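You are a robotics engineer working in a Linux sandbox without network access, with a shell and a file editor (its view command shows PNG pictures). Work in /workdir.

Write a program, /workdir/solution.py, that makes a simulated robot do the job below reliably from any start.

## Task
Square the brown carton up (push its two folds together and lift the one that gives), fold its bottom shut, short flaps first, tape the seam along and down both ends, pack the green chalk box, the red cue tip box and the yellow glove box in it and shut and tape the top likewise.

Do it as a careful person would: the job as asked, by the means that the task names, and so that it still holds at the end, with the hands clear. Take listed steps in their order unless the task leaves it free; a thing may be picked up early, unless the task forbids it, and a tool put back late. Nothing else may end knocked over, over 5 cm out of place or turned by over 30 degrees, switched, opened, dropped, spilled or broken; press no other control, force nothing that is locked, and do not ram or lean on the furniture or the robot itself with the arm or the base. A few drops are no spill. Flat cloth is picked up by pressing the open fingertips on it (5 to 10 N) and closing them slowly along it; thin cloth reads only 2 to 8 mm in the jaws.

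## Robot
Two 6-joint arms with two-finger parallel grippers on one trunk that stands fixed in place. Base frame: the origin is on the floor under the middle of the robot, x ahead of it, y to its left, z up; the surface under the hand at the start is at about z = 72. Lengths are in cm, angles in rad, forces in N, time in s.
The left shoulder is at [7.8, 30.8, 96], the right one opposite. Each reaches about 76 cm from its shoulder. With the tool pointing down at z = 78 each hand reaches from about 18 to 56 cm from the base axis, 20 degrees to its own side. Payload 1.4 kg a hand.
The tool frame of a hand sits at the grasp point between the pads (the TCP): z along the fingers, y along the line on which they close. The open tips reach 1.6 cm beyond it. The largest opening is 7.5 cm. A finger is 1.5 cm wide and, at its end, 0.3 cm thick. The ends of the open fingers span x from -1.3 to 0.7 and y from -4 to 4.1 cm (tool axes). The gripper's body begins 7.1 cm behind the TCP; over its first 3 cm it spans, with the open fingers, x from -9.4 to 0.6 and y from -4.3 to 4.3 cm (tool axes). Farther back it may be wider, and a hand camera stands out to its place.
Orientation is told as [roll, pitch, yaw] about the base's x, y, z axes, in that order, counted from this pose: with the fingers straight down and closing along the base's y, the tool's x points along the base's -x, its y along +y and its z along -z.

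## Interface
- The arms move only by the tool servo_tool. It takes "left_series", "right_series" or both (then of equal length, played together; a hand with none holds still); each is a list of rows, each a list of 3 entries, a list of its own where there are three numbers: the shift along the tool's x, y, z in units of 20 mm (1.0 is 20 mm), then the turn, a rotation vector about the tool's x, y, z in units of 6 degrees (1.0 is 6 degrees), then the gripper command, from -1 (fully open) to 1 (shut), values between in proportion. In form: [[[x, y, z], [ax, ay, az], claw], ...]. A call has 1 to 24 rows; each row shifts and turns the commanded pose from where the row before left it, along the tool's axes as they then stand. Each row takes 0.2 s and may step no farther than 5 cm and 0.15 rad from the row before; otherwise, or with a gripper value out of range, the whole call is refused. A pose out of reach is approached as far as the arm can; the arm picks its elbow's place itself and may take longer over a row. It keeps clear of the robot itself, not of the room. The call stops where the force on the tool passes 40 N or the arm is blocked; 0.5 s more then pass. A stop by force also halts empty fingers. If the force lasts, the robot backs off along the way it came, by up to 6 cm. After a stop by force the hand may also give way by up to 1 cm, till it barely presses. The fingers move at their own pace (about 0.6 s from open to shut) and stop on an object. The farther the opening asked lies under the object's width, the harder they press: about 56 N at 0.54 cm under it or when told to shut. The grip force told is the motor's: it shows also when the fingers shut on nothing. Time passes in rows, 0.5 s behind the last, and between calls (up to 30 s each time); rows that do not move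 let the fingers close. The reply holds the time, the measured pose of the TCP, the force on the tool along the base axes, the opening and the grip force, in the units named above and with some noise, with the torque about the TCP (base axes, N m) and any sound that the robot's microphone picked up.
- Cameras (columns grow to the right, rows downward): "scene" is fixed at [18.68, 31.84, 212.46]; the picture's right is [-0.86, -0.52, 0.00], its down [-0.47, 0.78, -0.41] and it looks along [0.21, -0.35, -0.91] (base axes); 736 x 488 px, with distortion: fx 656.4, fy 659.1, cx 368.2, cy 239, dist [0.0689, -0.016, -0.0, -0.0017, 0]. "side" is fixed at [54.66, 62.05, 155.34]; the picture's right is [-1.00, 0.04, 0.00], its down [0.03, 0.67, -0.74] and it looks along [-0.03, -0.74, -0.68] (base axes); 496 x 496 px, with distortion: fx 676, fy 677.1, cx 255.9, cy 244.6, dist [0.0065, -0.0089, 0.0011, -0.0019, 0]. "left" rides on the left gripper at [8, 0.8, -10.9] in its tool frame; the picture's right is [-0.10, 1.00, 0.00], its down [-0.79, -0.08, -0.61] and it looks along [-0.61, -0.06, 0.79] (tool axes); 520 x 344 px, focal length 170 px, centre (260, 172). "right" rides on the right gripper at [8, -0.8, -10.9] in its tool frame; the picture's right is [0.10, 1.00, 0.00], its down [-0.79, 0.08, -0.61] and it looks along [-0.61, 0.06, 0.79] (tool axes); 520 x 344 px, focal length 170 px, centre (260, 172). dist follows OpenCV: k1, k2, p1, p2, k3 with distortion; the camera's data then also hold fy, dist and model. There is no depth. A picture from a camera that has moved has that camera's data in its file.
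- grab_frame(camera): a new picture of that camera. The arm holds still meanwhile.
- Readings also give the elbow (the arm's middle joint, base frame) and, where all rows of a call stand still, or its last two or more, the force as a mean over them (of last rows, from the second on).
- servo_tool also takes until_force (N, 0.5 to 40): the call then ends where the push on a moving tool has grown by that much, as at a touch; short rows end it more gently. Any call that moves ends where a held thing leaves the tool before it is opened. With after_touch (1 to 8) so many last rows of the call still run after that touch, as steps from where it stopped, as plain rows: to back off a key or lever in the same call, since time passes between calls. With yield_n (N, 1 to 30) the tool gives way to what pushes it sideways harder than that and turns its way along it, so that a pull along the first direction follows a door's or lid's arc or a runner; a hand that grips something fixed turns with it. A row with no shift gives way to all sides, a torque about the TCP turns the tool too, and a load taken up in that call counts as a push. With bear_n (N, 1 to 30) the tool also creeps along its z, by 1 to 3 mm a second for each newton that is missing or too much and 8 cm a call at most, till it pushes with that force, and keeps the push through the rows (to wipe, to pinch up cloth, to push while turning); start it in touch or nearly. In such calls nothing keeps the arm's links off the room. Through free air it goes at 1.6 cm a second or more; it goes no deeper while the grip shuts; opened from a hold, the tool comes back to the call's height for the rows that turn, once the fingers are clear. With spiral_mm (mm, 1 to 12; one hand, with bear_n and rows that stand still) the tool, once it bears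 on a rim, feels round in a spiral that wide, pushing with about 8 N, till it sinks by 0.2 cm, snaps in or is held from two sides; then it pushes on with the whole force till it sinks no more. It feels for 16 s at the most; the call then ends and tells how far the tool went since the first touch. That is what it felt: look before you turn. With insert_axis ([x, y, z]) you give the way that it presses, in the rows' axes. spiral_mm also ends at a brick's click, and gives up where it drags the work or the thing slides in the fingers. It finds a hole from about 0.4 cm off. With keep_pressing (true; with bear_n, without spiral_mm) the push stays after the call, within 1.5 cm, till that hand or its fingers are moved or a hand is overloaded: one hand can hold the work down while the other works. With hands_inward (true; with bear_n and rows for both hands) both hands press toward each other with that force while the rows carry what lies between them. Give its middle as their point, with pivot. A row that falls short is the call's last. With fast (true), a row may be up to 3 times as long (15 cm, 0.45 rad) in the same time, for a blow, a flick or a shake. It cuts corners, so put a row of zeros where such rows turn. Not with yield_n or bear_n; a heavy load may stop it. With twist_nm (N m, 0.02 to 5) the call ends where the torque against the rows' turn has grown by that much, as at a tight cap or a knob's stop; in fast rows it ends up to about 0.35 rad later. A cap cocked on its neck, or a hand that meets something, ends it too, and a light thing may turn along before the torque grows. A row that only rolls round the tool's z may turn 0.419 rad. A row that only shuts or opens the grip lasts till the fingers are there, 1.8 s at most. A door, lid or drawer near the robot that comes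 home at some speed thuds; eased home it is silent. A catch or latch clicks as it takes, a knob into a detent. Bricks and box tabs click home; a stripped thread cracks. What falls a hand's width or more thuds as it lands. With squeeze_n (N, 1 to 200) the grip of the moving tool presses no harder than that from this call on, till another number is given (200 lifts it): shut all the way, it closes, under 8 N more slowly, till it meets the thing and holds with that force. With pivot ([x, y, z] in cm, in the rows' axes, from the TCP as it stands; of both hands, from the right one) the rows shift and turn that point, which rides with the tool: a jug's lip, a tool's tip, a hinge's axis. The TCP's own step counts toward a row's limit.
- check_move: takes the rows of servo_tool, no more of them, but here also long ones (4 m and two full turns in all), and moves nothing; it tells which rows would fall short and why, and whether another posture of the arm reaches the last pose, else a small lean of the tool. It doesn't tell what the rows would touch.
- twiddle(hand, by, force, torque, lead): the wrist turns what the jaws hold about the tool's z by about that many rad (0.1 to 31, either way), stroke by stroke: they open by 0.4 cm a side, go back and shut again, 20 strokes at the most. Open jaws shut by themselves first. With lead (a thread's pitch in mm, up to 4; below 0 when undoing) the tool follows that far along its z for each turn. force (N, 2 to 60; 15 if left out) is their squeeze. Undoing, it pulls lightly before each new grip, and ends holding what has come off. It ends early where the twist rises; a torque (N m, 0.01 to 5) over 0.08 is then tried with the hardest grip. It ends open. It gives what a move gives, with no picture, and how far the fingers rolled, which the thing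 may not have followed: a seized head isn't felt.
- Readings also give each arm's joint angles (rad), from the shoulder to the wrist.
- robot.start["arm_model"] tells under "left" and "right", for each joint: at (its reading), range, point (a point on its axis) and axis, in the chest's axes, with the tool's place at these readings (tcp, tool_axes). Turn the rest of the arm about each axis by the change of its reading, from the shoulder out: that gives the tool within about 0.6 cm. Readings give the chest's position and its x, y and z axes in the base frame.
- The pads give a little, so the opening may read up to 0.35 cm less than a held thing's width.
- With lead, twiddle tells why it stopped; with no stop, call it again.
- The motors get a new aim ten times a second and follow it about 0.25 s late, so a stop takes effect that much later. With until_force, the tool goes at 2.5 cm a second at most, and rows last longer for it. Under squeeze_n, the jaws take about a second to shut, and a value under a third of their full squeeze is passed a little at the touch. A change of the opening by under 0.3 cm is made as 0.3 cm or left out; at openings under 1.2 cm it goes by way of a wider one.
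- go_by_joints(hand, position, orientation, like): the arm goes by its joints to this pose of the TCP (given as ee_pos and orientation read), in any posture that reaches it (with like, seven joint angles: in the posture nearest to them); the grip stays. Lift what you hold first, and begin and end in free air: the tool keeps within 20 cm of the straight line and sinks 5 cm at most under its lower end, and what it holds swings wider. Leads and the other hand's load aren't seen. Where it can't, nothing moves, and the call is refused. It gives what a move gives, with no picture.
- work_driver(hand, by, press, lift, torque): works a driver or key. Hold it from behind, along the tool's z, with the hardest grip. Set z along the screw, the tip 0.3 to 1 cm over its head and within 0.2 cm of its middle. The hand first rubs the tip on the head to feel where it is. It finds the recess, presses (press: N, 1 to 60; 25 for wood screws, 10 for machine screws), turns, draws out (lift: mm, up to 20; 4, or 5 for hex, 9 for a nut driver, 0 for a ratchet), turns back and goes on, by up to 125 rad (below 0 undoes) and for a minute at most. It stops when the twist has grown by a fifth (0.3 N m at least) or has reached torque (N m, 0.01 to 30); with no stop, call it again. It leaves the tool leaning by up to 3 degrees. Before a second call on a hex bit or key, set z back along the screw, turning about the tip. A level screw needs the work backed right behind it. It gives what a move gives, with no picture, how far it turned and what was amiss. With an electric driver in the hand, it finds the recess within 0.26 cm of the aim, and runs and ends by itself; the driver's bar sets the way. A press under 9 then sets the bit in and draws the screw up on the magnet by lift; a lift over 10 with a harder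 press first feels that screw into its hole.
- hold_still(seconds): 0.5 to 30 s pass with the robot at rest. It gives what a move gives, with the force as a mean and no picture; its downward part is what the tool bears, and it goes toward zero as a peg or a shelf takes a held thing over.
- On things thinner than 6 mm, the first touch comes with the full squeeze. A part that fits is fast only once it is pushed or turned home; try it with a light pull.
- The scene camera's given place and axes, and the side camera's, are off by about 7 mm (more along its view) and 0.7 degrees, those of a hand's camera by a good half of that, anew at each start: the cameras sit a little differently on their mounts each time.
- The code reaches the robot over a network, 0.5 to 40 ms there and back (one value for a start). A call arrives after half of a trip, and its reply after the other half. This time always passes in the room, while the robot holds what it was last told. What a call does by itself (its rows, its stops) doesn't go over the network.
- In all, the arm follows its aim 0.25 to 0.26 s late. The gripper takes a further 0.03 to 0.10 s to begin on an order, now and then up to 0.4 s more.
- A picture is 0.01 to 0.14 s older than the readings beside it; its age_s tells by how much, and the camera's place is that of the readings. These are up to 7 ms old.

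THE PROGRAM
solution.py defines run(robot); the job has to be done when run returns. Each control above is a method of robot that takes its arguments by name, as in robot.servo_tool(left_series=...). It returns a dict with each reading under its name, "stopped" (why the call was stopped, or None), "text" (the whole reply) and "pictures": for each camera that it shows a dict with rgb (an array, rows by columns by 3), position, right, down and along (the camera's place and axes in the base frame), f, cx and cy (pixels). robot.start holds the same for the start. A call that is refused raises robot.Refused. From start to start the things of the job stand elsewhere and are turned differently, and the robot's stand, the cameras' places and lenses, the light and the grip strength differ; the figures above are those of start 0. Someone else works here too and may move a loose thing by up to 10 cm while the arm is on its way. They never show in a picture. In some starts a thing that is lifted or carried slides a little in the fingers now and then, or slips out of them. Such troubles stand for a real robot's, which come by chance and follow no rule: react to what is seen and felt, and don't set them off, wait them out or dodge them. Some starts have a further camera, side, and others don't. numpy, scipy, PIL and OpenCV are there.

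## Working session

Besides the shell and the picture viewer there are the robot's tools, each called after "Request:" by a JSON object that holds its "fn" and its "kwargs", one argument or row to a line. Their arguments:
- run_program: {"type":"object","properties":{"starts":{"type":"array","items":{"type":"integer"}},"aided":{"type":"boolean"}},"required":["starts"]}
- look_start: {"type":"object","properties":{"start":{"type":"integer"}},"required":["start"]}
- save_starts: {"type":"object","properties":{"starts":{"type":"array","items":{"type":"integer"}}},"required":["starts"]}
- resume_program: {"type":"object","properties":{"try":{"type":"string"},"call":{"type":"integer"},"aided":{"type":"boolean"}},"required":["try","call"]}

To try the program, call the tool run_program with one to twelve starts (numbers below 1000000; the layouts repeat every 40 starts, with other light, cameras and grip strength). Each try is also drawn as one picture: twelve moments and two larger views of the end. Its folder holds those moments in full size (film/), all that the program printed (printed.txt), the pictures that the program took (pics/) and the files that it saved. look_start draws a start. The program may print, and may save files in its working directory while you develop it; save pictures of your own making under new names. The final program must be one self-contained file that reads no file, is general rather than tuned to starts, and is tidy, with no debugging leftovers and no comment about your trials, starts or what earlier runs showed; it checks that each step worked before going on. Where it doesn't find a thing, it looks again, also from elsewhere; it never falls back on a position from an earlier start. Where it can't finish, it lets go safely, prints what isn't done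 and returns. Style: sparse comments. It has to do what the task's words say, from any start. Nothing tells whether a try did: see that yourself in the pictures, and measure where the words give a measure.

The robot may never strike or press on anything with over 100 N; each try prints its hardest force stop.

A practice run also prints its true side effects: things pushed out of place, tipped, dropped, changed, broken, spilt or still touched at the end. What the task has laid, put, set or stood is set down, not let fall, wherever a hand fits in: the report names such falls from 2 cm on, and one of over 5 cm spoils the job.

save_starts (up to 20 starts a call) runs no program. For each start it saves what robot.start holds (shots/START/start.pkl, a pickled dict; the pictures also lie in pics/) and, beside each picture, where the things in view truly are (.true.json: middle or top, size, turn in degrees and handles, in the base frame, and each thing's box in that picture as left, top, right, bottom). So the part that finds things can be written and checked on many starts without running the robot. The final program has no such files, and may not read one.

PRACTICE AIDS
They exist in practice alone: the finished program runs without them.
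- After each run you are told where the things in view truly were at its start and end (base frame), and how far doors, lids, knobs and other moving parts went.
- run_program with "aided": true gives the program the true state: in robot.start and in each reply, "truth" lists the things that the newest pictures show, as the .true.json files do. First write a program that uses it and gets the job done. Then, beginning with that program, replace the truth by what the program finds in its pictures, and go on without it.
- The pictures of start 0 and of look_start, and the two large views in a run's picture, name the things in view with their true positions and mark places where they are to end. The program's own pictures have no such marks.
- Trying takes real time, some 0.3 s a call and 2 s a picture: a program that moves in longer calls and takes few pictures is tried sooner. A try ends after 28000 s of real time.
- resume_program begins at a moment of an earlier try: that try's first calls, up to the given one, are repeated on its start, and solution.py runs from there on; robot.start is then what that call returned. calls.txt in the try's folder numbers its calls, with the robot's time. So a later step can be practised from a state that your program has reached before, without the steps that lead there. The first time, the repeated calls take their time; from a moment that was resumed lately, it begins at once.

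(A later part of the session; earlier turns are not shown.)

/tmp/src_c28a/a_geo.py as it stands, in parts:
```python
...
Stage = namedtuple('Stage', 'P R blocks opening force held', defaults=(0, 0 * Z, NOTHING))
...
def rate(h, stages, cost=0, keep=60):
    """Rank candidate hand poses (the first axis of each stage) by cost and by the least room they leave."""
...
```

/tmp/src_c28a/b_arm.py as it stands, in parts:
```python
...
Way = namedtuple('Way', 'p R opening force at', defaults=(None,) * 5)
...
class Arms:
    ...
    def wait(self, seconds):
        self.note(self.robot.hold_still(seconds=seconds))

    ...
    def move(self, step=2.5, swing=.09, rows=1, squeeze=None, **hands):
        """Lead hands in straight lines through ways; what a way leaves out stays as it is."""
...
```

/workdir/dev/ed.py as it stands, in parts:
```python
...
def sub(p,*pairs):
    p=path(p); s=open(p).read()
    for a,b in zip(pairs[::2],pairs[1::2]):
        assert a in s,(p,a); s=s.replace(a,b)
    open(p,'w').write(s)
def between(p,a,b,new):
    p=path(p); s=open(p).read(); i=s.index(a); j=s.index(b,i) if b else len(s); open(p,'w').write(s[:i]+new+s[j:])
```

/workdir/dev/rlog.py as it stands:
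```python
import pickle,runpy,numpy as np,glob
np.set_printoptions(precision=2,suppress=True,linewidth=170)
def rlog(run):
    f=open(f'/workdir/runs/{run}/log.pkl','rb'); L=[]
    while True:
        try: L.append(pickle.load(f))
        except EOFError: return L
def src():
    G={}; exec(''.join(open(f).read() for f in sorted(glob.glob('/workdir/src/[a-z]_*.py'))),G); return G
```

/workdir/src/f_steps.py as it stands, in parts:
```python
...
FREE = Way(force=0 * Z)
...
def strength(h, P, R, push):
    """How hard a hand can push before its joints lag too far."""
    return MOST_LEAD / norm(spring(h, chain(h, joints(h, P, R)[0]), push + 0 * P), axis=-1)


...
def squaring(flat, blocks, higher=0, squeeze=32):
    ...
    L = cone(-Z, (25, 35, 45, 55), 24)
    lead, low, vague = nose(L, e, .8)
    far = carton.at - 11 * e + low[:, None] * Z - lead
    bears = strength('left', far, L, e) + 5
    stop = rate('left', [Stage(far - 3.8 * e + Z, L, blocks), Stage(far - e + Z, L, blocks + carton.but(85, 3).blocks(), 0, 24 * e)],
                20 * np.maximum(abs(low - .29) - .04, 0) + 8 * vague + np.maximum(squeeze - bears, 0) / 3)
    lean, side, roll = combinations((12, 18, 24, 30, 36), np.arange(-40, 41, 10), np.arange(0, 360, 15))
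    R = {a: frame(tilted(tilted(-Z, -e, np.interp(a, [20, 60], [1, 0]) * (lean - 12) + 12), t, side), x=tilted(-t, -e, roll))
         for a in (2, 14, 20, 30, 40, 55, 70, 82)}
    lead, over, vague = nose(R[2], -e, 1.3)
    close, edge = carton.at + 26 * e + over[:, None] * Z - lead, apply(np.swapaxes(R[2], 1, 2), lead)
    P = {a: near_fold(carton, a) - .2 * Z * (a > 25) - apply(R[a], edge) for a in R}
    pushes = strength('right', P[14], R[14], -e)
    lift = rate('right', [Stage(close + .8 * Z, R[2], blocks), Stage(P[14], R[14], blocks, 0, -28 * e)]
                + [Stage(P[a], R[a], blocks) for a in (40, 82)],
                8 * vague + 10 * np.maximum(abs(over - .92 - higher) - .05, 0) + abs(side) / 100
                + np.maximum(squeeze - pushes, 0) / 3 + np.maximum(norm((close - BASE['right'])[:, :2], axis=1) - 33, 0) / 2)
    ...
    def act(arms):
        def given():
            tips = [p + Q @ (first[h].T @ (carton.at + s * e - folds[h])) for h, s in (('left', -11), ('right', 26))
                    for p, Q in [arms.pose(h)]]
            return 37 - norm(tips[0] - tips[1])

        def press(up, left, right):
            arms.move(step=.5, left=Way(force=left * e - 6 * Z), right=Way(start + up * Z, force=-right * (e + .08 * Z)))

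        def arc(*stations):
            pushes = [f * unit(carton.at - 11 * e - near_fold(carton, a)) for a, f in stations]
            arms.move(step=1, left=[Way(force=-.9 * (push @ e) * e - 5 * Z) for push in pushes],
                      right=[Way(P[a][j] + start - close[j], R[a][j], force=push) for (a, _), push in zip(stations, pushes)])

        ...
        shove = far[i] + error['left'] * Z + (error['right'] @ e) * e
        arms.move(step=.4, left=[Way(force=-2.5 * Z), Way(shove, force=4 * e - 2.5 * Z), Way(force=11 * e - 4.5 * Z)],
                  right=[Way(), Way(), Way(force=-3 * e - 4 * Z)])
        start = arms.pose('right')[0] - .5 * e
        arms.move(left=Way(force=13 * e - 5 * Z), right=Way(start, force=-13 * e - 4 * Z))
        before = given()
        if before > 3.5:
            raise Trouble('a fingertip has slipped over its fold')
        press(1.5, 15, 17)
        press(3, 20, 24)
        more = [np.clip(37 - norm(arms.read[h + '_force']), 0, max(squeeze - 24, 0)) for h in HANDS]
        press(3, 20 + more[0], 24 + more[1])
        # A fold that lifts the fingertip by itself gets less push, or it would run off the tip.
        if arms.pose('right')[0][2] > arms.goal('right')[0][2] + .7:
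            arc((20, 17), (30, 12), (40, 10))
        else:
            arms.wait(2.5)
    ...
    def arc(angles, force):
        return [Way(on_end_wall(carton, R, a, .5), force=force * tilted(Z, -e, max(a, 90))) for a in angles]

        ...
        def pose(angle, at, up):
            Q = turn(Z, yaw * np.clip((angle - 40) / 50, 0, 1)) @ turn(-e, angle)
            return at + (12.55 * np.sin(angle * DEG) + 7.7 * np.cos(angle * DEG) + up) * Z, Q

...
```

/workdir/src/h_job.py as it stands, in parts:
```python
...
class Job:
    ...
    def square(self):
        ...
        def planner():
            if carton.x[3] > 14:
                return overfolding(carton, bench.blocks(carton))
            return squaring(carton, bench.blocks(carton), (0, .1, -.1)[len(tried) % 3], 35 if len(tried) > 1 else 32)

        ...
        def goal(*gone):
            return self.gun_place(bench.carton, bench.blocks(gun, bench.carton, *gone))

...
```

```bash
cd /workdir && cat src/b_arm.py; tail -70 solution.py | head -5; ls /tmp/*.py /workdir/*.py; grep -n "def squaring" solution.py
```

```text
# ---------------------------------------------------------------- motion

Way = namedtuple('Way', 'p R opening force at', defaults=(None,) * 5)
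Load = namedtuple('Load', 'weight centre balls thing origin', defaults=(None, None))
EMPTY = Load(0, 0 * Z, NOTHING)
MOST_LEAD = .49


class Arms:
    """Moves the hands in true coordinates, allowing for joint offsets, friction, loads and pushes."""

    def __init__(self, robot):
        self.robot, self.read, self.heard = robot, dict(robot.start), ''
        self.load = {h: EMPTY for h in HANDS}
        self.opening = {h: self.read[h + '_opening'] for h in HANDS}
        self.sent, self.aim, self.drag, self.wrench, self.unsure = {}, {}, {}, {}, {}
        for h in HANDS:
            self.reset(h)

    def angles(self, h):
        return np.delete(self.read[h + '_joint angles'], 2) + OFFSET[h]

    def reset(self, h):
        self.sent[h], self.aim[h] = self.angles(h) - OFFSET[h], self.angles(h)
        self.drag[h], self.wrench[h], self.unsure[h] = np.zeros(6), np.zeros(6), True

    def correct(self, h, offset, shift):
        self.aim[h] = self.aim[h] + offset
        OFFSET[h], SHIFT[h] = OFFSET[h] + offset, SHIFT[h] + shift

    def pose(self, h):
        return chain(h, self.angles(h))[:2]

    def goal(self, h):
        return chain(h, self.aim[h])[:2]

    def hull(self, h):
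        return hull(chain(h, self.angles(h)), self.width(h), self.load[h].balls)

    def width(self, h):
        return self.read[h + '_opening']

    def give(self, h, direction):
        """How far (cm) a newton bends the arm in a direction."""
        c = chain(h, self.aim[h])
        return (chain(h, self.aim[h] + spring(h, c, direction)).P - c.P) @ direction

    def carrying(self, *hands):
        return any(self.load[h].weight for h in hands)

    def note(self, reply):
        self.read.update({k: v for k, v in reply.items() if k != 'pictures'})
        self.heard += reply.get('heard') or ''

    def wait(self, seconds):
        self.note(self.robot.hold_still(seconds=seconds))

    def lead(self, h, Q, opening, wrenches):
        """The joint commands under which the arm comes to the true angles Q and exerts the wrenches."""
        c, load, drags = chain(h, Q), self.load[h], []
        for step in np.diff(np.vstack([self.aim[h], Q]), axis=0):
            drags.append(np.clip((drags[-1] if drags else self.drag[h]) + step / (.3 * DEG), -1, 1))
        weight = load.weight * Z
        free = Q + lag(c, np.array(drags), load.weight)
        free += spring(h, c, weight + 0 * c.P, np.cross(c.R @ load.centre / 100, weight))
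        push = spring(h, c, wrenches[:, :3], wrenches[:, 3:])
        push /= np.maximum(norm(push, axis=1, keepdims=True) / MOST_LEAD, 1)
        tries = limited(h, free + np.linspace(1, 0, 11)[:, None, None] * push, .01)
        allowed = guard(h, tries, opening) > 0
        allowed[-1] = True
        return tries[allowed.argmax(0), np.arange(len(Q))] - OFFSET[h], drags[-1]

    def play(self, tracks, leeway=3, **options):
        """Run tracks of (true joint angles, opening, wrench), one a hand; rows may fall a little short."""
        tracks = {h: [np.array(column) for column in zip(*track)] for h, track in tracks.items()}
        led, needs = {}, []
        for h, (Q, openings, wrenches) in tracks.items():
            commands, self.drag[h] = self.lead(h, Q, openings.max(), wrenches)
            led[h] = np.vstack([self.sent[h], commands])
            c = chain(h, led[h])
            needs += [norm(np.diff(c.P, axis=0), axis=1) / 4.5,
                      norm(rotvec(np.swapaxes(c.R[:-1], 1, 2) @ c.R[1:]), axis=1) / .135]
        parts = np.maximum(np.ceil(np.max(needs, 0)), 1).astype(int)
        steps = [(i, (k + 1) / n) for i, n in enumerate(parts) for k in range(n)]
        for first in range(0, len(steps), 24):
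            batch, rows, sent = steps[first:first + 24], {}, {}
            for h, (_, openings, _) in tracks.items():
                sent[h] = np.array([self.sent[h]] + [led[h][i] * (1 - u) + led[h][i + 1] * u for i, u in batch])
                c = chain(h, sent[h])
                back = np.swapaxes(c.R[:-1], 1, 2)
                shifts = (back @ np.diff(c.P, axis=0)[..., None])[..., 0] / 2
                turns = rotvec(back @ c.R[1:]) / (6 * DEG)
                rows[h + '_series'] = [[s.tolist(), t.tolist(), float(np.clip(1 - openings[i] / 3.75, -1, 1))]
                                       for s, t, (i, _) in zip(shifts, turns, batch)]
            try:
                reply = self.robot.servo_tool(**rows, **options)
            except self.robot.Refused as refusal:
                raise Trouble(str(refusal))
            self.note(reply)
            why = reply['stopped'] or next((f'{key}: {reply[key]}' for key in reply if 'out of reach' in key), '')
            row = re.search(r'row (\d+)', why)
            done = min(int(row[1]), len(batch)) if row else len(batch)
            end = batch[done - 1][0]
            for h, (Q, openings, wrenches) in tracks.items():
                self.sent[h], self.aim[h] = sent[h][done], Q[end]
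                self.opening[h], self.wrench[h] = openings[end], wrenches[end]
                if reply['stopped'] and f'({OTHER[h]} hand)' not in why:
                    self.reset(h)
                elif why:
                    self.sent[h], self.unsure[h] = sent[h][done - 1:done + 1].mean(0), True
            short = re.search(r'short by ([\d.]+) cm', why)
            lacking = float(short[1]) + .2 if short else 1 if 'left the tool' in why and not self.carrying(*tracks) else np.inf
            if lacking < min(leeway, 1.5):
                rest = {h: list(zip(*track))[min(end + bool(short), len(track[0]) - 1):] for h, track in tracks.items()}
                return self.play(rest, leeway - lacking, **options) if end + bool(short) < len(parts) else None
            if why:
                raise Trouble(why)

    def move(self, step=2.5, swing=.09, rows=1, squeeze=None, **hands):
        """Lead hands in straight lines through ways; what a way leaves out stays as it is."""
        hands = {h: [ways] if isinstance(ways, Way) else ways for h, ways in hands.items()}
        now = {h: (*self.goal(h), self.opening[h], self.wrench[h]) for h in hands}
        tracks = {h: [] for h in hands}
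        for i in range(max(map(len, hands.values()))):
            then, count = {}, rows
            for h, ways in hands.items():
                way = ways[i] if i < len(ways) else Way()
                p, R, opening = (old if new is None else new for old, new in zip(now[h], way[:3]))
                wrench = now[h][3]
                if way.force is not None:
                    wrench = np.r_[way.force, np.cross(0 * Z if way.at is None else way.at - p, way.force) / 100]
                then[h] = p, R, opening, wrench
                count = max(count, norm(p - now[h][0]) / step, norm(rotvec(now[h][1].T @ R)) / swing,
                            norm((wrench - now[h][3])[:3]) / 1.5, norm((wrench - now[h][3])[3:]) / .3)
            count = int(np.ceil(count - 1e-6))
            u = np.arange(1, count + 1)[:, None] / count
            for h in hands:
                (p0, R0, _, w0), (p1, R1, opening, w1) = now[h], then[h]
                Q = joints(h, p0 + (p1 - p0) * u, R0 @ Rotation.from_rotvec(rotvec(R0.T @ R1) * u).as_matrix())[0]
                if norm(chain(h, Q[-1]).P - p1) > 3 or slack(h, Q).min() < -.15:
                    raise Trouble(f'the {h} hand cannot reach')
                tracks[h] += [(limited(h, q), opening, w0 + (w1 - w0) * k) for q, k in zip(Q, u)]
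            now = then
        self.play(tracks, **({} if squeeze is None else {'squeeze_n': squeeze}))

    def grip(self, h, opening, squeeze=200):
        self.move(rows=4 if opening else 7, squeeze=squeeze, **{h: Way(opening=opening)})

    def withdraw(self, h):
        """Draw a hand back or up, whichever there is room for."""
        p, R = self.goal(h)
        shifts = np.array([2 * Z - 5 * R[:, 2], -5 * R[:, 2], 5 * Z, 4 * Z + 3 * X, 4 * Z - 3 * X, 3 * Z, Z - 2 * R[:, 2]])
        Q, margin = joints(h, p + shifts, np.broadcast_to(R, (len(shifts), 3, 3)))
        body = hull(chain(h, Q), self.width(h), self.load[h].balls)
        spare = np.min([10 * margin, guard(h, Q, self.width(h)), apart(body, self.hull(OTHER[h])) - .5], 0)
        if spare.max() > 0:
            self.move(step=1.5, **{h: Way(p + shifts[(spare > 0).argmax()], force=0 * Z)})

    def let_go(self):
        """Ease off, open hands that carry nothing, and draw back."""
        with suppress(Trouble):
            self.move(rows=4, **{h: Way(*self.pose(h), force=0 * Z) for h in HANDS})
        for h in HANDS:
            if not self.carrying(h) and self.width(h) < 7:
                with suppress(Trouble):
                    self.grip(h, min(self.width(h) + 3.5, 7.5))
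            with suppress(Trouble):
                self.withdraw(h)

    def settle(self, h):
        """Name the commanded pose anew: it is lost at a stop, and drifts when rows fall short by too little to be told."""
        if self.unsure[h]:
            self.reset(h)
        c = chain(h, self.sent[h])
        try:
            self.note(self.robot.go_by_joints(
                hand=h, position=(c.P - SHIFT[h]).tolist(), like=np.insert(self.sent[h], 2, 0).tolist(),
                orientation=Rotation.from_matrix(c.R * [-1, 1, -1]).as_euler('xyz').tolist()))
            self.unsure[h] = False
        except self.robot.Refused:
            pass

    def glide(self, **routes):
        """Follow routes of joint angles through free air; hands given together arrive together."""
        fine, count = {}, 1
        for h, route in routes.items():
            if self.unsure[h]:
                self.settle(h)
            points = np.vstack([self.aim[h]] + list(route))
            Q = np.vstack([np.linspace(a, b, 20) for a, b in zip(points, points[1:])])
            c = chain(h, Q)
            pace = np.max([norm(np.diff(c.P, axis=0), axis=1) / 3.6, abs(np.diff(Q, axis=0)).max(1) / .11,
                           norm(rotvec(np.swapaxes(c.R[:-1], 1, 2) @ c.R[1:]), axis=1) / .11], 0)
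            fine[h] = Q, np.r_[0, np.cumsum(pace + 1e-9)] * (1.25 if self.load[h].weight else 1)
            count = max(count, int(np.ceil(fine[h][1][-1])))
        u = np.r_[np.arange(1, count) / count, 1 - .35 / count, 1]
        self.play({h: [(q, self.opening[h], np.zeros(6)) for q in np.transpose([np.interp(u * t[-1], t, j) for j in Q.T])]
                   for h, (Q, t) in fine.items()})
        for h in routes:
            if norm(self.pose(h)[0] - self.goal(h)[0]) > .75:
                self.settle(h)

    def route(self, h, goal, blocks, other, opening, seed):
        """Joint angles that lead to the goal, and by how much they lack the room that is wanted."""
        rng, start, held, weights = np.random.default_rng(seed), self.aim[h], self.load[h].balls, vec(1.5, 1.5, 1.2, .8, .8, .4)
        blocks = list(blocks) + [TOP]

        def clear(Q):
            c = chain(h, Q)
            body = np.concatenate([skin(c, opening, held), links(c)], -2)
            return np.stack([room(body, blocks), np.minimum(guard(h, Q, opening), room(body, [PLATE])) + 1,
                             apart(hull(c, opening, held), other) - 1.2], -1)

        ends = clear(np.array([start, goal])) - .3

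        def lack(Q):
            eased = [e + 5 * norm((Q - q) * weights, axis=-1)[..., None] for e, q in zip(ends, (start, goal))]
            return np.maximum(np.minimum(3, np.minimum(*eased)) - clear(Q), 0).max(-1)

        plain, drawn = [start, goal], []
        for q, far in ((start, goal), (goal, start)):
            c = chain(h, q)
            shifts = np.vstack([vec([8, 0], [16, 0], [24, 0], [2, -6], [6, -11]) @ [Z, c.R[:, 2]], rng.uniform(.2, 1, (120, 1)) * (
                5 * rng.normal(size=(120, 3)) + rng.uniform([0, -12], [20, 0], (120, 2)) @ [Z, c.R[:, 2]])])
            near = joints(h, c.P + shifts, np.broadcast_to(c.R, (125, 3, 3)))[0]
            plain.append(limited(h, near[:5], .02))
            drawn.append(near[5:] + (far - q) * rng.uniform(0, .6, (120, 6)) * (rng.random((120, 1)) < .5))
        between = start + (goal - start) * rng.random((160, 6)) + rng.normal(size=(160, 6)) * [.25, .2, .3, .3, .25, .2]
        drawn = limited(h, np.vstack(drawn + [between - rng.random((160, 1)) * [0, .5, .2, 0, 0, 0]]), .08)
        nodes = np.vstack(plain + [drawn[np.argsort(lack(drawn) + .01 * rng.random(len(drawn)))[:40 + 35 * seed]]])
        length = norm((nodes[:, None] - nodes) * weights, axis=-1)
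        lacks, checked, best = 0 * length, set(), (np.inf, None, None)
        for attempt in range(120):
            if attempt == 1:
                u = np.linspace(0, 1, 12)[1:, None, None, None] ** 2
                lacks[:2] = np.maximum(lacks[:2], lack(nodes[:2, None] * (1 - u) + nodes * u).max(0))
                lacks[:, :2] = lacks[:2].T
            if attempt == 12:
                i, j = np.triu_indices(len(nodes))
                lacks[i, j] = lacks[j, i] = np.maximum(lacks[i, j], lack((nodes[i] + nodes[j]) / 2))
            before, path = dijkstra(length + .1 + 4 * lacks, indices=1, return_predecessors=True)[1], [0]
            while path[-1] != 1:
                path.append(before[path[-1]])
            edges = list(zip(path, path[1:]))
            fresh = set(edges) - checked
            for i, j in fresh:
                lacks[i, j] = lacks[j, i] = lack(np.linspace(nodes[i], nodes[j], int(length[i, j] * 16) + 3)).max()
            checked |= fresh
            total = sum(length[e] + .1 + 4 * lacks[e] for e in edges)
            if total < best[0]:
                best = total, nodes[path[1:]], max(lacks[e] for e in edges)
            if not fresh or total < length[0, 1] + .2:
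                break
        return best[1:]

    def travel(self, h, goal, blocks, opening=None):
        """Go through free air to a way, or to joint angles."""
        if isinstance(goal, Way):
            opening, (goal, margin) = goal.opening, joints(h, goal.p, goal.R)
            if margin < -.03:
                raise Trouble(f'the {h} hand cannot reach')
        opening = self.opening[h] if opening is None else opening
        for seed in range(3):
            route, lack = self.route(h, limited(h, goal), blocks, self.hull(OTHER[h]), max(opening, self.width(h)), seed)
            if lack < 1.6 + .4 * seed:
                self.opening[h] = opening
                try:
                    return self.glide(**{h: route})
                except Trouble as trouble:
                    if 'out of reach' not in str(trouble):
                        raise
        raise NoWay(f'the {h} hand finds no free way')
    P = {a: near_fold(carton, a) - .2 * Z * (a > 25) - apply(R[a], edge) for a in R}
    pushes = strength('right', P[14], R[14], -e)
    lift = rate('right', [Stage(close + .8 * Z, R[2], blocks), Stage(P[14], R[14], blocks, 0, -28 * e)]
                + [Stage(P[a], R[a], blocks) for a in (40, 82)],
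                8 * vague + 10 * np.maximum(abs(over - .92 - higher) - .05, 0) + abs(side) / 100
/tmp/a.py
/tmp/b.py
/tmp/body1.py
/tmp/body2.py
/tmp/bx.py
/tmp/cap2.py
/tmp/cfg.py
/tmp/e.py
/tmp/e1.py
/tmp/e10.py
/tmp/e11.py
/tmp/e12.py
/tmp/e13.py
/tmp/e14.py
/tmp/e15.py
/tmp/e2.py
/tmp/e3.py
/tmp/e4.py
/tmp/e5.py
/tmp/e6.py
/tmp/e7.py
/tmp/e8.py
/tmp/e9.py
/tmp/f_before_pin.py
/tmp/g.py
/tmp/g1.py
/tmp/g2.py
/tmp/g3.py
/tmp/g4.py
/tmp/g5.py
/tmp/g6.py
/tmp/h.py
/tmp/m.py
/tmp/map.py
/tmp/mkprobe.py
/tmp/p.py
/tmp/p1.py
/tmp/p2.py
/tmp/q1.py
/tmp/q10.py
/tmp/q11.py
/tmp/q12.py
/tmp/q13.py
/tmp/q14.py
/tmp/q15.py
/tmp/q16.py
/tmp/q17.py
/tmp/q18.py
/tmp/q19.py
/tmp/q2.py
/tmp/q20.py
/tmp/q21.py
/tmp/q22.py
/tmp/q23.py
/tmp/q24.py
/tmp/q25.py
/tmp/q26.py
/tmp/q27.py
/tmp/q28.py
/tmp/q29.py
/tmp/q3.py
/tmp/q30.py
/tmp/q31.py
/tmp/q32.py
/tmp/q33.py
/tmp/q34.py
/tmp/q4.py
/tmp/q40.py
/tmp/q5.py
/tmp/q6.py
/tmp/q7.py
/tmp/q8.py
/tmp/q9.py
/tmp/r1.py
/tmp/r2.py
/tmp/s.py
/tmp/s7.py
/tmp/sq.py
/tmp/t.py
/tmp/t1.py
/tmp/t10.py
/tmp/t11.py
/tmp/t12.py
/tmp/t13.py
/tmp/t14.py
/tmp/t2.py
/tmp/t3.py
/tmp/t4.py
/tmp/t5.py
/tmp/t6.py
/tmp/t7.py
/tmp/t8.py
/tmp/t9.py
/tmp/tv.py
/tmp/v1.py
/tmp/v2.py
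/tmp/v3.py
/tmp/x.py
/workdir/solution.py
/workdir/tab.py
1196:def squaring(flat, blocks, higher=0, squeeze=32):
2335:    def squaring_zone(self, x):
2346:    def squaring_place(self):
2806:def squaring(flat, blocks, higher=0, squeeze=32):
```

```bash
cd /workdir && sed -n 2830,2900p solution.py; cat dev/dry.py | head -90
```

```text
    first, folds = {'left': L[i], 'right': R[2][j]}, {'left': far[i], 'right': close[j]}
    feet, squeeze = {'left': far[i] - 3.8 * e, 'right': close[j]}, min(squeeze, bears[i], pushes[j])

    def act(arms):
        def given():
            tips = [p + Q @ (first[h].T @ (carton.at + s * e - folds[h])) for h, s in (('left', -11), ('right', 26))
                    for p, Q in [arms.pose(h)]]
            return 37 - norm(tips[0] - tips[1])

        def press(up, left, right):
            arms.move(step=.5, left=Way(force=left * e - 6 * Z), right=Way(start + up * Z, force=-right * (e + .08 * Z)))

        def arc(*stations):
            pushes = [f * unit(carton.at - 11 * e - near_fold(carton, a)) for a, f in stations]
            arms.move(step=1, left=[Way(force=-.9 * (push @ e) * e - 5 * Z) for push in pushes],
                      right=[Way(P[a][j] + start - close[j], R[a][j], force=push) for (a, _), push in zip(stations, pushes)])

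        arms.move(step=1, **{h: Way(p + 1.6 * Z) for h, p in feet.items()})
        arms.move(step=.3, **{h: Way(p + .1 * Z, force=-4 * Z) for h, p in feet.items()})
        error = {h: arms.pose(h)[0] - p for h, p in feet.items()}
        if max(abs(error[h][2]) for h in HANDS) > 1.2:
            raise Trouble('a fingertip has not come down on the table')
        shove = far[i] + error['left'] * Z + (error['right'] @ e) * e
        arms.move(step=.4, left=[Way(force=-2.5 * Z), Way(shove, force=4 * e - 2.5 * Z), Way(force=11 * e - 4.5 * Z)],
                  right=[Way(), Way(), Way(force=-3 * e - 4 * Z)])
        start = arms.pose('right')[0] - .5 * e
        arms.move(left=Way(force=13 * e - 5 * Z), right=Way(start, force=-13 * e - 4 * Z))
        before = given()
        if before > 3.5:
            raise Trouble('a fingertip has slipped over its fold')
        o={h:arms.pose(h)[0]+arms.pose(h)[1]@TIP for h in HANDS}
        def log(tag):
            L_=GL['L']; r=L_.grab_frame(camera='scene'); T=L_.T; A=flat.axes
            d={h:(arms.pose(h)[0]+arms.pose(h)[1]@TIP-o[h])@A for h in HANDS}
            f,bw=T['brown carton'],T['brown carton back wall']
            L_.say('PR',tag,'th%.1f tilt%.1f z%.1f yaw%.1f'%(180-bw['now'],f['tilt'],f['centre'][2]-72,f['yaw']),'giv%.2f'%(given()-before),'L',fm(d['left']),'R',fm(d['right']),'F',fm(-vec(*arms.read['left_force'])@A),fm(-vec(*arms.read['right_force'])@A), '' if min(f['call'],bw['call'])==L_.n else 'old')
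        def at(a, f):
            p=np.array([np.interp(a,list(P),[P[k][j][n] for k in P]) for n in range(3)])
            push=f*unit(carton.at - 11 * e - near_fold(carton, a)); k=min(P,key=lambda k:abs(k-a))
            arms.move(step=.7,left=Way(force=-.9*(push@e)*e-5*Z),right=Way(p+start-close[j],R[k][j],force=push)); log('a%d f%d'%(a,f))
            return 180-GL['L'].T['brown carton back wall']['now']
        for f in (13,17,22,27,32):
            if at(11,f)>4.5: break
        else:
            arms.move(step=1, left=[Way(), FREE], right=[Way(start + .5 * Z, first['right'], force=-10 * e), FREE])
            raise Trouble('the folds do not give')
        at(14,13); at(20,12); at(30,10); at(40,9); at(55,8); at(70,7); at(82,5)
        arms.wait(3)
        arc((70, 2), (55, 1), (40, 0))
        arms.move(left=Way(far[i] - 2.3 * e + 3 * Z, force=0 * Z), right=Way(P[30][j] + 3.5 * e, R[40][j])); log('end')
        return carton.but(30, 3)

    cost = stop.cost[stop.index == i][0] + lift.cost[lift.index == j][0]
    corners = np.array([near_fold(carton, a) - 12.55 * t for a in range(25, 70, 4)])
    return Plan(min(spare, max(2.2 - .6 * cost, -1), 1.5 * distance(corners, [PLATE]).min() - 3),
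                {h: Way(feet[h] + 4 * Z, first[h], 0) for h in HANDS}, act)



def _sq0(self):
    bench,carton=self.bench,self.bench.carton
    self.step(carton,lambda:squaring(carton,bench.blocks(carton)))
pass
"""dry.py starts...: the job on a kinematic robot; perception returns what the steps expect"""
import sys,time,traceback,os; sys.path.insert(0,'/workdir/dev')
os.environ['OMP_NUM_THREADS']=os.environ['OPENBLAS_NUM_THREADS']='1'
from rlog import src
import util,numpy as np,pickle
G=src(); globals().update(G)
class Fake:
    class Refused(Exception): pass
    def __init__(s,n):
        st,s.T=util.load(n); s.start=st; s.t=0; s.calls=0; s.warn={}; s.tag=''; s.sq={h:0 for h in HANDS}
        s.q={h:np.delete(st[h+'_joint angles'],2) for h in HANDS}; s.c={h:chain(h,s.q[h])[:2] for h in HANDS}; s.o={h:7.5 for h in HANDS}
    def read(s):
        r=dict(t=round(s.t,1),stopped=None,text='')
        for h in HANDS:
            a=s.job.arms; r.update({h+'_joint angles':np.insert(s.q[h],2,0),h+'_opening':s.o[h]})
        return r
    def servo_tool(s,left_series=None,right_series=None,**k):
        S={h:v for h,v in (('left',left_series),('right',right_series)) if v}; s.calls+=1
        for i in range(len(next(iter(S.values())))):
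            for h,v in S.items():
                d,a,c=map(np.array,v[i]); p,R=s.c[h]
                assert norm(d)*2<5 and norm(a)*6*DEG<.15,('row too long',h,i,d,a)
                s.c[h]=(p+R@d*2,R@Rotation.from_rotvec(a*6*DEG).as_matrix()); s.o[h]=float((1-c)*3.75); s.q[h],m=joints(h,*s.c[h])
                s.sq[h]=k.get('squeeze_n',s.sq[h] if s.o[h]==0 else 0)
                if s.o[h]==0 and s.sq[h] in (15,200): s.o[h]=5 if s.sq[h]==15 else 2
                for n,x in (('limit',10*m+.1),('guard',guard(h,s.q[h],s.o[h])+.5)):
                    if x<0: key=s.tag+' '+h[0]+n; s.warn[key]=min(s.warn.get(key,0),round(float(x),1))
            x=apart(*[hull(chain(h,s.q[h])) for h in HANDS]); s.t+=.2
            if x<-1 and os.environ.get('TB'): print(round(x,1),[(f.name,f.lineno) for f in traceback.extract_stack()[-6:-1]],s.q)
            if x<.3: key=s.tag+' arms'; s.warn[key]=min(s.warn.get(key,9),round(float(x),1))
        s.t+=.5; return s.read()
    def hold_still(s,seconds): s.t+=seconds; return s.read()
class Stuck(Exception): pass
def say(*a):
    if os.environ.get('TB'): traceback.print_exc(limit=-3)
    r=Fake.now; r.log.append('!'+str(a[-1])[-14:].replace(' ','_'))
    if sum(x[0]=='!' for x in r.log)==1: save(r.job,'%d_first'%r.n)
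    if sum(x==r.log[-1] for x in r.log[-7:])>=3: raise Stuck(a[-1])
G['print']=say
class Saver(pickle.Pickler):
    def persistent_id(s,o):
        if isinstance(o,type) and (G.get(o.__name__) is o and o.__module__ in('builtins',Job.__module__) and o.__name__ not in dir(__builtins__) or o is Fake): return o.__name__
class Loader(pickle.Unpickler):
    def persistent_load(s,k): return globals()[k]
def save(job,name):
    os.makedirs('/tmp/dry',exist_ok=True)
    with open('/tmp/dry/%s.pkl'%name,'wb') as f: Saver(f).dump(job)
Job.troubles=0
def load(name):
    job=Loader(open('/tmp/dry/%s.pkl'%name,'rb')).load(); Fake.now=job.arms.robot; Fake.now.log=[]; return job
Arms.angles=lambda s,h: s.aim[h] if h in s.aim else np.delete(s.read[h+'_joint angles'],2)
Arms.reset=lambda s,h,f=Arms.reset:(f(s,h),s.unsure.update({h:False}))
edges=pickle.load(open('/workdir/dev/edges.pkl','rb')); edges[38]=vec(48,34,72),heading(-45)
def survey(b):
    r=b.arms.robot; T=r.T; c,e,t=util.flat(T); b.carton.x=vec(*c[:2],bearing(e),2); g=T['red tape gun']
    b.gun.x=vec(*(vec(*g['centre'])+spin(2,g['yaw']*DEG)@[3.75,.85,0])[:2],g['yaw'])
    for box in b.boxes: o=[v for k,v in T.items() if k.startswith(box.paint) and k.endswith('box')][0]; box.x=vec(*o['centre'][:2],o['yaw'])
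    for h in HANDS: b.arms.glide(**{h:[TOUR[h][-1]]})
    b.corner,away=edges[r.n]; L=T.get('carton leaflet'); tent=[]
    L=L or dict(yaw=-135,centre=b.corner+57*away+38*np.cross(away,Z))
    if L:
        w=heading(L['yaw']+90); al=np.cross(Z,w); mid=vec(*L['centre'][:2],TABLE)-9.64*w; slope=13.25*Z+7.65*w; back=4*unit(np.cross(slope,al)); back*=np.sign(back@w)
        tent=[block(mid+slope+back,23*al,slope,back),block(mid+17.5*w+13.25*Z,23*al,2.5*w,13.25*Z),block(mid+20*w-56*al+13.25*Z,23*al,5*w,13.25*Z)]
    b.furnish(away,tent); b.loose=[b.carton,b.gun,*b.boxes]; b.fence()
Bench.survey=survey
def glance(b,thing,*a): b.arms.robot.pics+=3; return 0
def identify(b,*s): b.loose[b.loose.index(b.carton)]=b.carton=s[0]; b.look(b.carton)
Bench.identify=identify; Bench.seek=lambda b,*s:s
Bench.slip=lambda b:np.zeros(3); Arms.heard=property(lambda a:'rip snap' if sys._getframe(1).f_code.co_name=='act' else 'rip',lambda a,x:None)
Bench.glance=glance; Bench.tape_seen=lambda b,c:np.ones(6)
def perform(job,thing,planner,f=Job.perform):
    def p():
        plan=planner(); r=job.arms.robot; name=plan.act.__qualname__.split('.')[0]; name='packing' if name=='picking' and job.bench.carton.__dict__.get('upright') else name; r.tag=name
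        r.log.append('%s%s:%.1f'%(name[:5] if 'fold' not in name[:4] else name[8:13],thing.name[0] if isinstance(thing,Box) else '',plan.room)); return plan
    return f(job,thing,p)
Job.perform=perform
def one(n,upto=99,first=0):
    if first: job=load('%d_%d'%(n,first)); r=Fake.now
    else: r=Fake.now=Fake(n); r.n=n; r.log=[]; r.pics=0; job=r.job=Job(r); r.start=None
    t=time.time(); ok='ok'
    for i,(name,step) in list(enumerate(job.steps()))[first:upto]:
        r.tag=name; save(job,'%d_%d'%(n,i))
        try: step()
        except (Trouble,Stuck) as e: ok='FAIL %d %s: %s'%(i,name,e); break
        except Exception: ok='CRASH '+name+traceback.format_exc()[-600:]; break
    save(job,'%d_%s'%(n,min(upto,13) if ok=='ok' else 'fail'))
    print(n,ok,'t%.0f pics%d cpu%.0f'%(r.t,r.pics,time.time()-t),' '.join(x for x in r.log if x[:3] in('tow','nud','tak','tap') or x[0]=='!') if os.environ.get('V')=='g' else ' '.join(r.log)[-200:] if ok!='ok' or os.environ.get('V') else ' '.join(x for x in r.log if x[0]=='!' or float(x.split(':')[1])<0),r.warn or '',flush=True); return job
if __name__=='__main__':
    for n in sys.argv[1:]: one(int(n),int(os.environ.get('UPTO',99)),int(os.environ.get('FROM',0)))
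```

```bash
cd /workdir && for d in runs/130_start*; do echo $d; grep ' PR a11\| PR a14\| PR a40' $d/trace.txt | cut -c12-150; done
```

```text
runs/130_start145
PR a11 f13 th2.0 tilt2.0 z0.6 yaw-140.0 giv0.03 L [-0.1 0.1 0.1] R [-0.2 0.3 1.6] F [13.2 1.1 -3.6] [-13.8 -3.3 6.3] 
PR a11 f17 th2.0 tilt2.0 z0.6 yaw-140.0 giv0.23 L [0.0 0.1 0.1] R [-0.3 0.3 1.7] F [15.4 0.6 -2.4] [-16.1 -1.2 6.6] 
PR a11 f22 th8.4 tilt0.0 z0.2 yaw-140.0 giv0.61 L [0.3 0.1 0.0] R [-0.4 0.3 1.8] F [18.7 -0.0 -2.1] [-18.4 0.7 5.4] 
PR a14 f13 th11.1 tilt0.0 z0.2 yaw-139.0 giv0.14 L [-0.1 0.0 0.0] R [-0.4 0.4 2.4] F [11.8 -1.4 -2.0] [-10.0 -1.2 6.6] 
PR a40 f9 th36.9 tilt0.0 z0.2 yaw-141.0 giv1.48 L [-0.4 0.1 0.0] R [-3.2 -0.3 8.8] F [7.9 0.2 -2.3] [-12.7 -0.5 0.2] 
runs/130_start173
PR a11 f13 th2.0 tilt3.0 z0.8 yaw-122.0 giv-0.03 L [-0.3 0.3 0.1] R [-0.4 0.1 2.2] F [12.3 -3.3 -3.7] [-14.2 -3.1 3.8] 
PR a11 f17 th2.0 tilt3.0 z0.8 yaw-123.0 giv0.15 L [-0.2 0.1 0.1] R [-0.5 -0.2 2.3] F [13.9 1.2 -2.8] [-15.7 -4.4 4.7] 
PR a11 f22 th10.6 tilt0.0 z0.2 yaw-123.0 giv0.50 L [-0.1 0.1 0.1] R [-0.7 -0.4 2.4] F [18.9 -2.8 -1.8] [-17.8 -3.6 3.1] 
PR a14 f13 th12.5 tilt0.0 z0.2 yaw-123.0 giv0.17 L [-0.3 0.3 0.1] R [-0.7 -0.3 2.9] F [11.3 -1.6 -1.8] [-11.0 -3.2 4.1] 
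PR a40 f9 th40.1 tilt0.0 z0.2 yaw-123.0 giv1.81 L [-0.6 0.2 -0.1] R [-3.8 -0.2 9.3] F [6.3 0.0 -1.2] [-9.5 1.3 -0.6] 
runs/130_start231
PR a11 f13 th7.7 tilt0.0 z0.2 yaw-130.0 giv0.12 L [-0.1 -0.0 -0.1] R [-0.3 0.8 1.6] F [12.3 -4.4 -2.2] [-15.5 -3.8 3.3] 
PR a14 f13 th11.2 tilt0.0 z0.2 yaw-131.0 giv0.23 L [-0.1 -0.0 -0.1] R [-0.4 0.7 2.6] F [12.3 -4.6 -2.4] [-15.7 -4.0 2.2] 
PR a40 f9 th41.5 tilt1.0 z0.4 yaw-132.0 giv1.94 L [-0.3 0.1 -0.1] R [-3.6 -0.0 9.2] F [7.8 -2.8 -2.2] [-11.1 -0.1 -1.4] 
runs/130_start236
PR a11 f13 th8.9 tilt0.0 z0.2 yaw-121.0 giv0.20 L [-0.0 0.0 -0.0] R [-0.3 -0.2 2.0] F [11.3 -4.5 -5.2] [-14.5 -3.1 3.9] 
PR a14 f13 th11.6 tilt0.0 z0.2 yaw-121.0 giv0.28 L [-0.0 0.0 -0.0] R [-0.4 -0.2 2.7] F [11.0 -4.8 -3.4] [-14.3 -2.7 3.3] 
PR a40 f9 th43.2 tilt0.0 z0.2 yaw-121.0 giv2.15 L [-0.3 -0.0 -0.1] R [-4.0 -0.0 9.9] F [6.2 -4.0 -4.8] [-12.2 0.1 -2.8] 
runs/130_start238
PR a11 f13 th8.2 tilt0.0 z0.2 yaw-122.0 giv0.06 L [-0.1 0.1 -0.0] R [-0.3 0.3 1.9] F [11.1 -2.0 -2.5] [-12.7 -4.7 3.1] 
PR a14 f13 th11.1 tilt0.0 z0.2 yaw-122.0 giv0.17 L [-0.1 0.1 -0.0] R [-0.4 0.2 2.6] F [10.0 -2.1 -2.0] [-12.7 -4.0 2.2] 
PR a40 f9 th41.5 tilt0.0 z0.2 yaw-123.0 giv1.94 L [-0.6 0.3 -0.1] R [-3.9 -0.1 9.6] F [8.5 -4.3 -1.5] [-9.2 0.8 -1.4] 
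runs/130_start268
PR a11 f13 th7.8 tilt0.0 z0.2 yaw-131.0 giv0.14 L [-0.1 0.1 0.1] R [-0.3 0.2 1.6] F [12.1 -2.4 -2.5] [-15.2 -2.6 4.7] 
PR a14 f13 th10.4 tilt0.0 z0.2 yaw-130.0 giv0.23 L [-0.1 0.1 0.1] R [-0.4 0.3 2.3] F [11.8 -2.4 -2.7] [-12.7 -2.5 5.0] 
PR a40 f9 th41.0 tilt0.0 z0.2 yaw-133.0 giv1.98 L [-0.3 0.1 -0.0] R [-3.7 -0.9 9.3] F [10.7 -5.8 -2.3] [-11.8 -0.1 -0.9] 
runs/130_start271
PR a11 f13 th2.0 tilt3.0 z0.7 yaw-129.0 giv0.07 L [-0.0 -0.0 -0.1] R [-0.2 0.8 1.8] F [13.0 -6.9 -3.8] [-15.0 -3.2 3.5] 
PR a11 f17 th8.9 tilt0.0 z0.2 yaw-129.0 giv0.37 L [0.1 -0.0 -0.0] R [-0.3 0.6 1.9] F [13.2 2.8 -2.4] [-18.4 -3.4 2.9] 
PR a14 f13 th12.0 tilt0.0 z0.2 yaw-130.0 giv0.24 L [-0.0 0.0 -0.1] R [-0.4 0.4 2.7] F [13.4 -4.5 -2.6] [-14.9 -1.9 3.2] 
PR a40 f9 th42.3 tilt1.0 z0.3 yaw-130.0 giv1.88 L [-0.3 0.1 -0.1] R [-3.6 0.2 9.4] F [7.9 -4.5 -2.2] [-11.1 -1.0 -2.4] 
runs/130_start275
PR a11 f13 th7.7 tilt0.0 z0.2 yaw-131.0 giv0.08 L [-0.1 -0.0 -0.0] R [-0.2 0.9 1.6] F [10.0 3.7 -3.7] [-14.4 -3.4 2.8] 
PR a14 f13 th11.1 tilt0.0 z0.2 yaw-131.0 giv0.22 L [-0.1 -0.1 -0.0] R [-0.4 0.7 2.5] F [9.1 1.6 -2.9] [-13.4 -4.0 3.1] 
PR a40 f9 th40.5 tilt0.0 z0.2 yaw-132.0 giv1.60 L [-0.5 -0.1 -0.1] R [-3.6 0.4 9.2] F [6.8 -1.0 -2.2] [-11.1 -0.3 -1.9] 
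runs/130_start281
PR a11 f13 th8.0 tilt0.0 z0.2 yaw-122.0 giv0.04 L [-0.1 -0.0 -0.1] R [-0.2 0.6 1.7] F [10.9 -4.3 -1.5] [-13.7 -5.3 2.4] 
PR a14 f13 th11.2 tilt0.0 z0.2 yaw-122.0 giv0.15 L [-0.1 0.0 -0.0] R [-0.4 0.3 2.6] F [12.0 -4.0 -1.9] [-13.9 -4.2 2.9] 
PR a40 f9 th38.8 tilt0.0 z0.2 yaw-123.0 giv1.71 L [-0.3 0.0 -0.1] R [-3.3 -0.1 9.1] F [6.1 -2.2 -2.1] [-10.7 -0.9 -0.6] 
runs/130_start283
PR a11 f13 th2.0 tilt3.0 z0.7 yaw-120.0 giv0.06 L [-0.0 -0.0 -0.1] R [-0.2 1.0 2.1] F [12.4 -0.9 -3.4] [-15.6 -2.2 2.1] 
PR a11 f17 th9.7 tilt0.0 z0.2 yaw-121.0 giv0.41 L [0.1 -0.0 -0.0] R [-0.4 0.7 2.1] F [16.3 -3.7 -2.7] [-16.6 -3.1 1.6] 
PR a14 f13 th12.1 tilt0.0 z0.2 yaw-121.0 giv0.12 L [-0.2 -0.0 -0.1] R [-0.4 0.3 2.8] F [10.5 -2.9 -2.8] [-13.8 -3.5 1.9] 
PR a40 f9 th41.8 tilt0.0 z0.2 yaw-121.0 giv2.06 L [-0.3 0.0 -0.1] R [-3.9 0.4 9.6] F [8.7 -5.0 -2.5] [-11.3 -0.9 -2.3] 
```

```bash
cd /workdir && cat > /tmp/e.py <<'EOF'
from ed import *
sub('f_steps','higher=0, squeeze=32','higher=0, squeeze=25',
'for a in (2, 14, 20, 30, 40, 55, 70, 82)}','for a in (2, 11, 14, 20, 30, 40, 55, 70, 82)}',
"""    pushes = strength('right', P[14], R[14], -e)
    lift = rate('right', [Stage(close + .8 * Z, R[2], blocks), Stage(P[14], R[14], blocks, 0, -28 * e)]""",
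"""    pushes = strength('right', P[11], R[11], -e)
    lift = rate('right', [Stage(close + .8 * Z, R[2], blocks), Stage(P[11], R[11], blocks, 0, -25 * e)]""",
"""        def press(up, left, right):
            arms.move(step=.5, left=Way(force=left * e - 6 * Z), right=Way(start + up * Z, force=-right * (e + .08 * Z)))

""","",
"arms.move(step=1, left=[Way(force=-.9 * (push @ e)","arms.move(step=.7, left=[Way(force=-.9 * (push @ e)")
between('f_steps',"        press(1.5, 15, 17)","            arms.move(step=1, left=[Way(), FREE]","""        # The stiff creases give to a hard push while the fold is low; higher up, it would throw the fingertips off.
        for force in np.linspace(13, squeeze, 4):
            arc((11, force))
            if arms.pose('right')[0][2] > arms.goal('right')[0][2] + .7:
                break
        arms.wait(1)
        arc((11, 14), (14, 13), (20, 12), (30, 10), (40, 9))
        if not .8 < given() - before < 6:
""")
sub('h_job','35 if len(tried) > 1 else 32','30 if len(tried) > 1 else 25')
EOF
cat dev/ed.py; dev/py /tmp/e.py; sed -n 82,126p src/f_steps.py
```

```text
def path(p): return '/workdir/'+p if '.' in p else '/workdir/src/'+p+'.py'
def sub(p,*pairs):
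    p=path(p); s=open(p).read()
    for a,b in zip(pairs[::2],pairs[1::2]):
        assert a in s,(p,a); s=s.replace(a,b)
    open(p,'w').write(s)
def between(p,a,b,new):
    p=path(p); s=open(p).read(); i=s.index(a); j=s.index(b,i) if b else len(s); open(p,'w').write(s[:i]+new+s[j:])
    feet, squeeze = {'left': far[i] - 3.8 * e, 'right': close[j]}, min(squeeze, bears[i], pushes[j])

    def act(arms):
        def given():
            tips = [p + Q @ (first[h].T @ (carton.at + s * e - folds[h])) for h, s in (('left', -11), ('right', 26))
                    for p, Q in [arms.pose(h)]]
            return 37 - norm(tips[0] - tips[1])

        def arc(*stations):
            pushes = [f * unit(carton.at - 11 * e - near_fold(carton, a)) for a, f in stations]
            arms.move(step=.7, left=[Way(force=-.9 * (push @ e) * e - 5 * Z) for push in pushes],
                      right=[Way(P[a][j] + start - close[j], R[a][j], force=push) for (a, _), push in zip(stations, pushes)])

        arms.move(step=1, **{h: Way(p + 1.6 * Z) for h, p in feet.items()})
        arms.move(step=.3, **{h: Way(p + .1 * Z, force=-4 * Z) for h, p in feet.items()})
        error = {h: arms.pose(h)[0] - p for h, p in feet.items()}
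        if max(abs(error[h][2]) for h in HANDS) > 1.2:
            raise Trouble('a fingertip has not come down on the table')
        shove = far[i] + error['left'] * Z + (error['right'] @ e) * e
        arms.move(step=.4, left=[Way(force=-2.5 * Z), Way(shove, force=4 * e - 2.5 * Z), Way(force=11 * e - 4.5 * Z)],
                  right=[Way(), Way(), Way(force=-3 * e - 4 * Z)])
        start = arms.pose('right')[0] - .5 * e
        arms.move(left=Way(force=13 * e - 5 * Z), right=Way(start, force=-13 * e - 4 * Z))
        before = given()
        if before > 3.5:
            raise Trouble('a fingertip has slipped over its fold')
        # The stiff creases give to a hard push while the fold is low; higher up, it would throw the fingertips off.
        for force in np.linspace(13, squeeze, 4):
            arc((11, force))
            if arms.pose('right')[0][2] > arms.goal('right')[0][2] + .7:
                break
        arms.wait(1)
        arc((11, 14), (14, 13), (20, 12), (30, 10), (40, 9))
        if not .8 < given() - before < 6:
            arms.move(step=1, left=[Way(), FREE], right=[Way(start + .5 * Z, first['right'], force=-10 * e), FREE])
            raise Trouble('the folds do not give')
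        arc((55, 9), (70, 7), (82, 5))
        arms.wait(3)
        arc((70, 2), (55, 1), (40, 0))
        arms.move(left=Way(far[i] - 2.3 * e + 3 * Z, force=0 * Z), right=Way(P[30][j] + 3.5 * e, R[40][j]))
        return carton.but(30, 3)

    cost = stop.cost[stop.index == i][0] + lift.cost[lift.index == j][0]
    corners = np.array([near_fold(carton, a) - 12.55 * t for a in range(25, 70, 4)])
    return Plan(min(spare, max(2.2 - .6 * cost, -1), 1.5 * distance(corners, [PLATE]).min() - 3),
```

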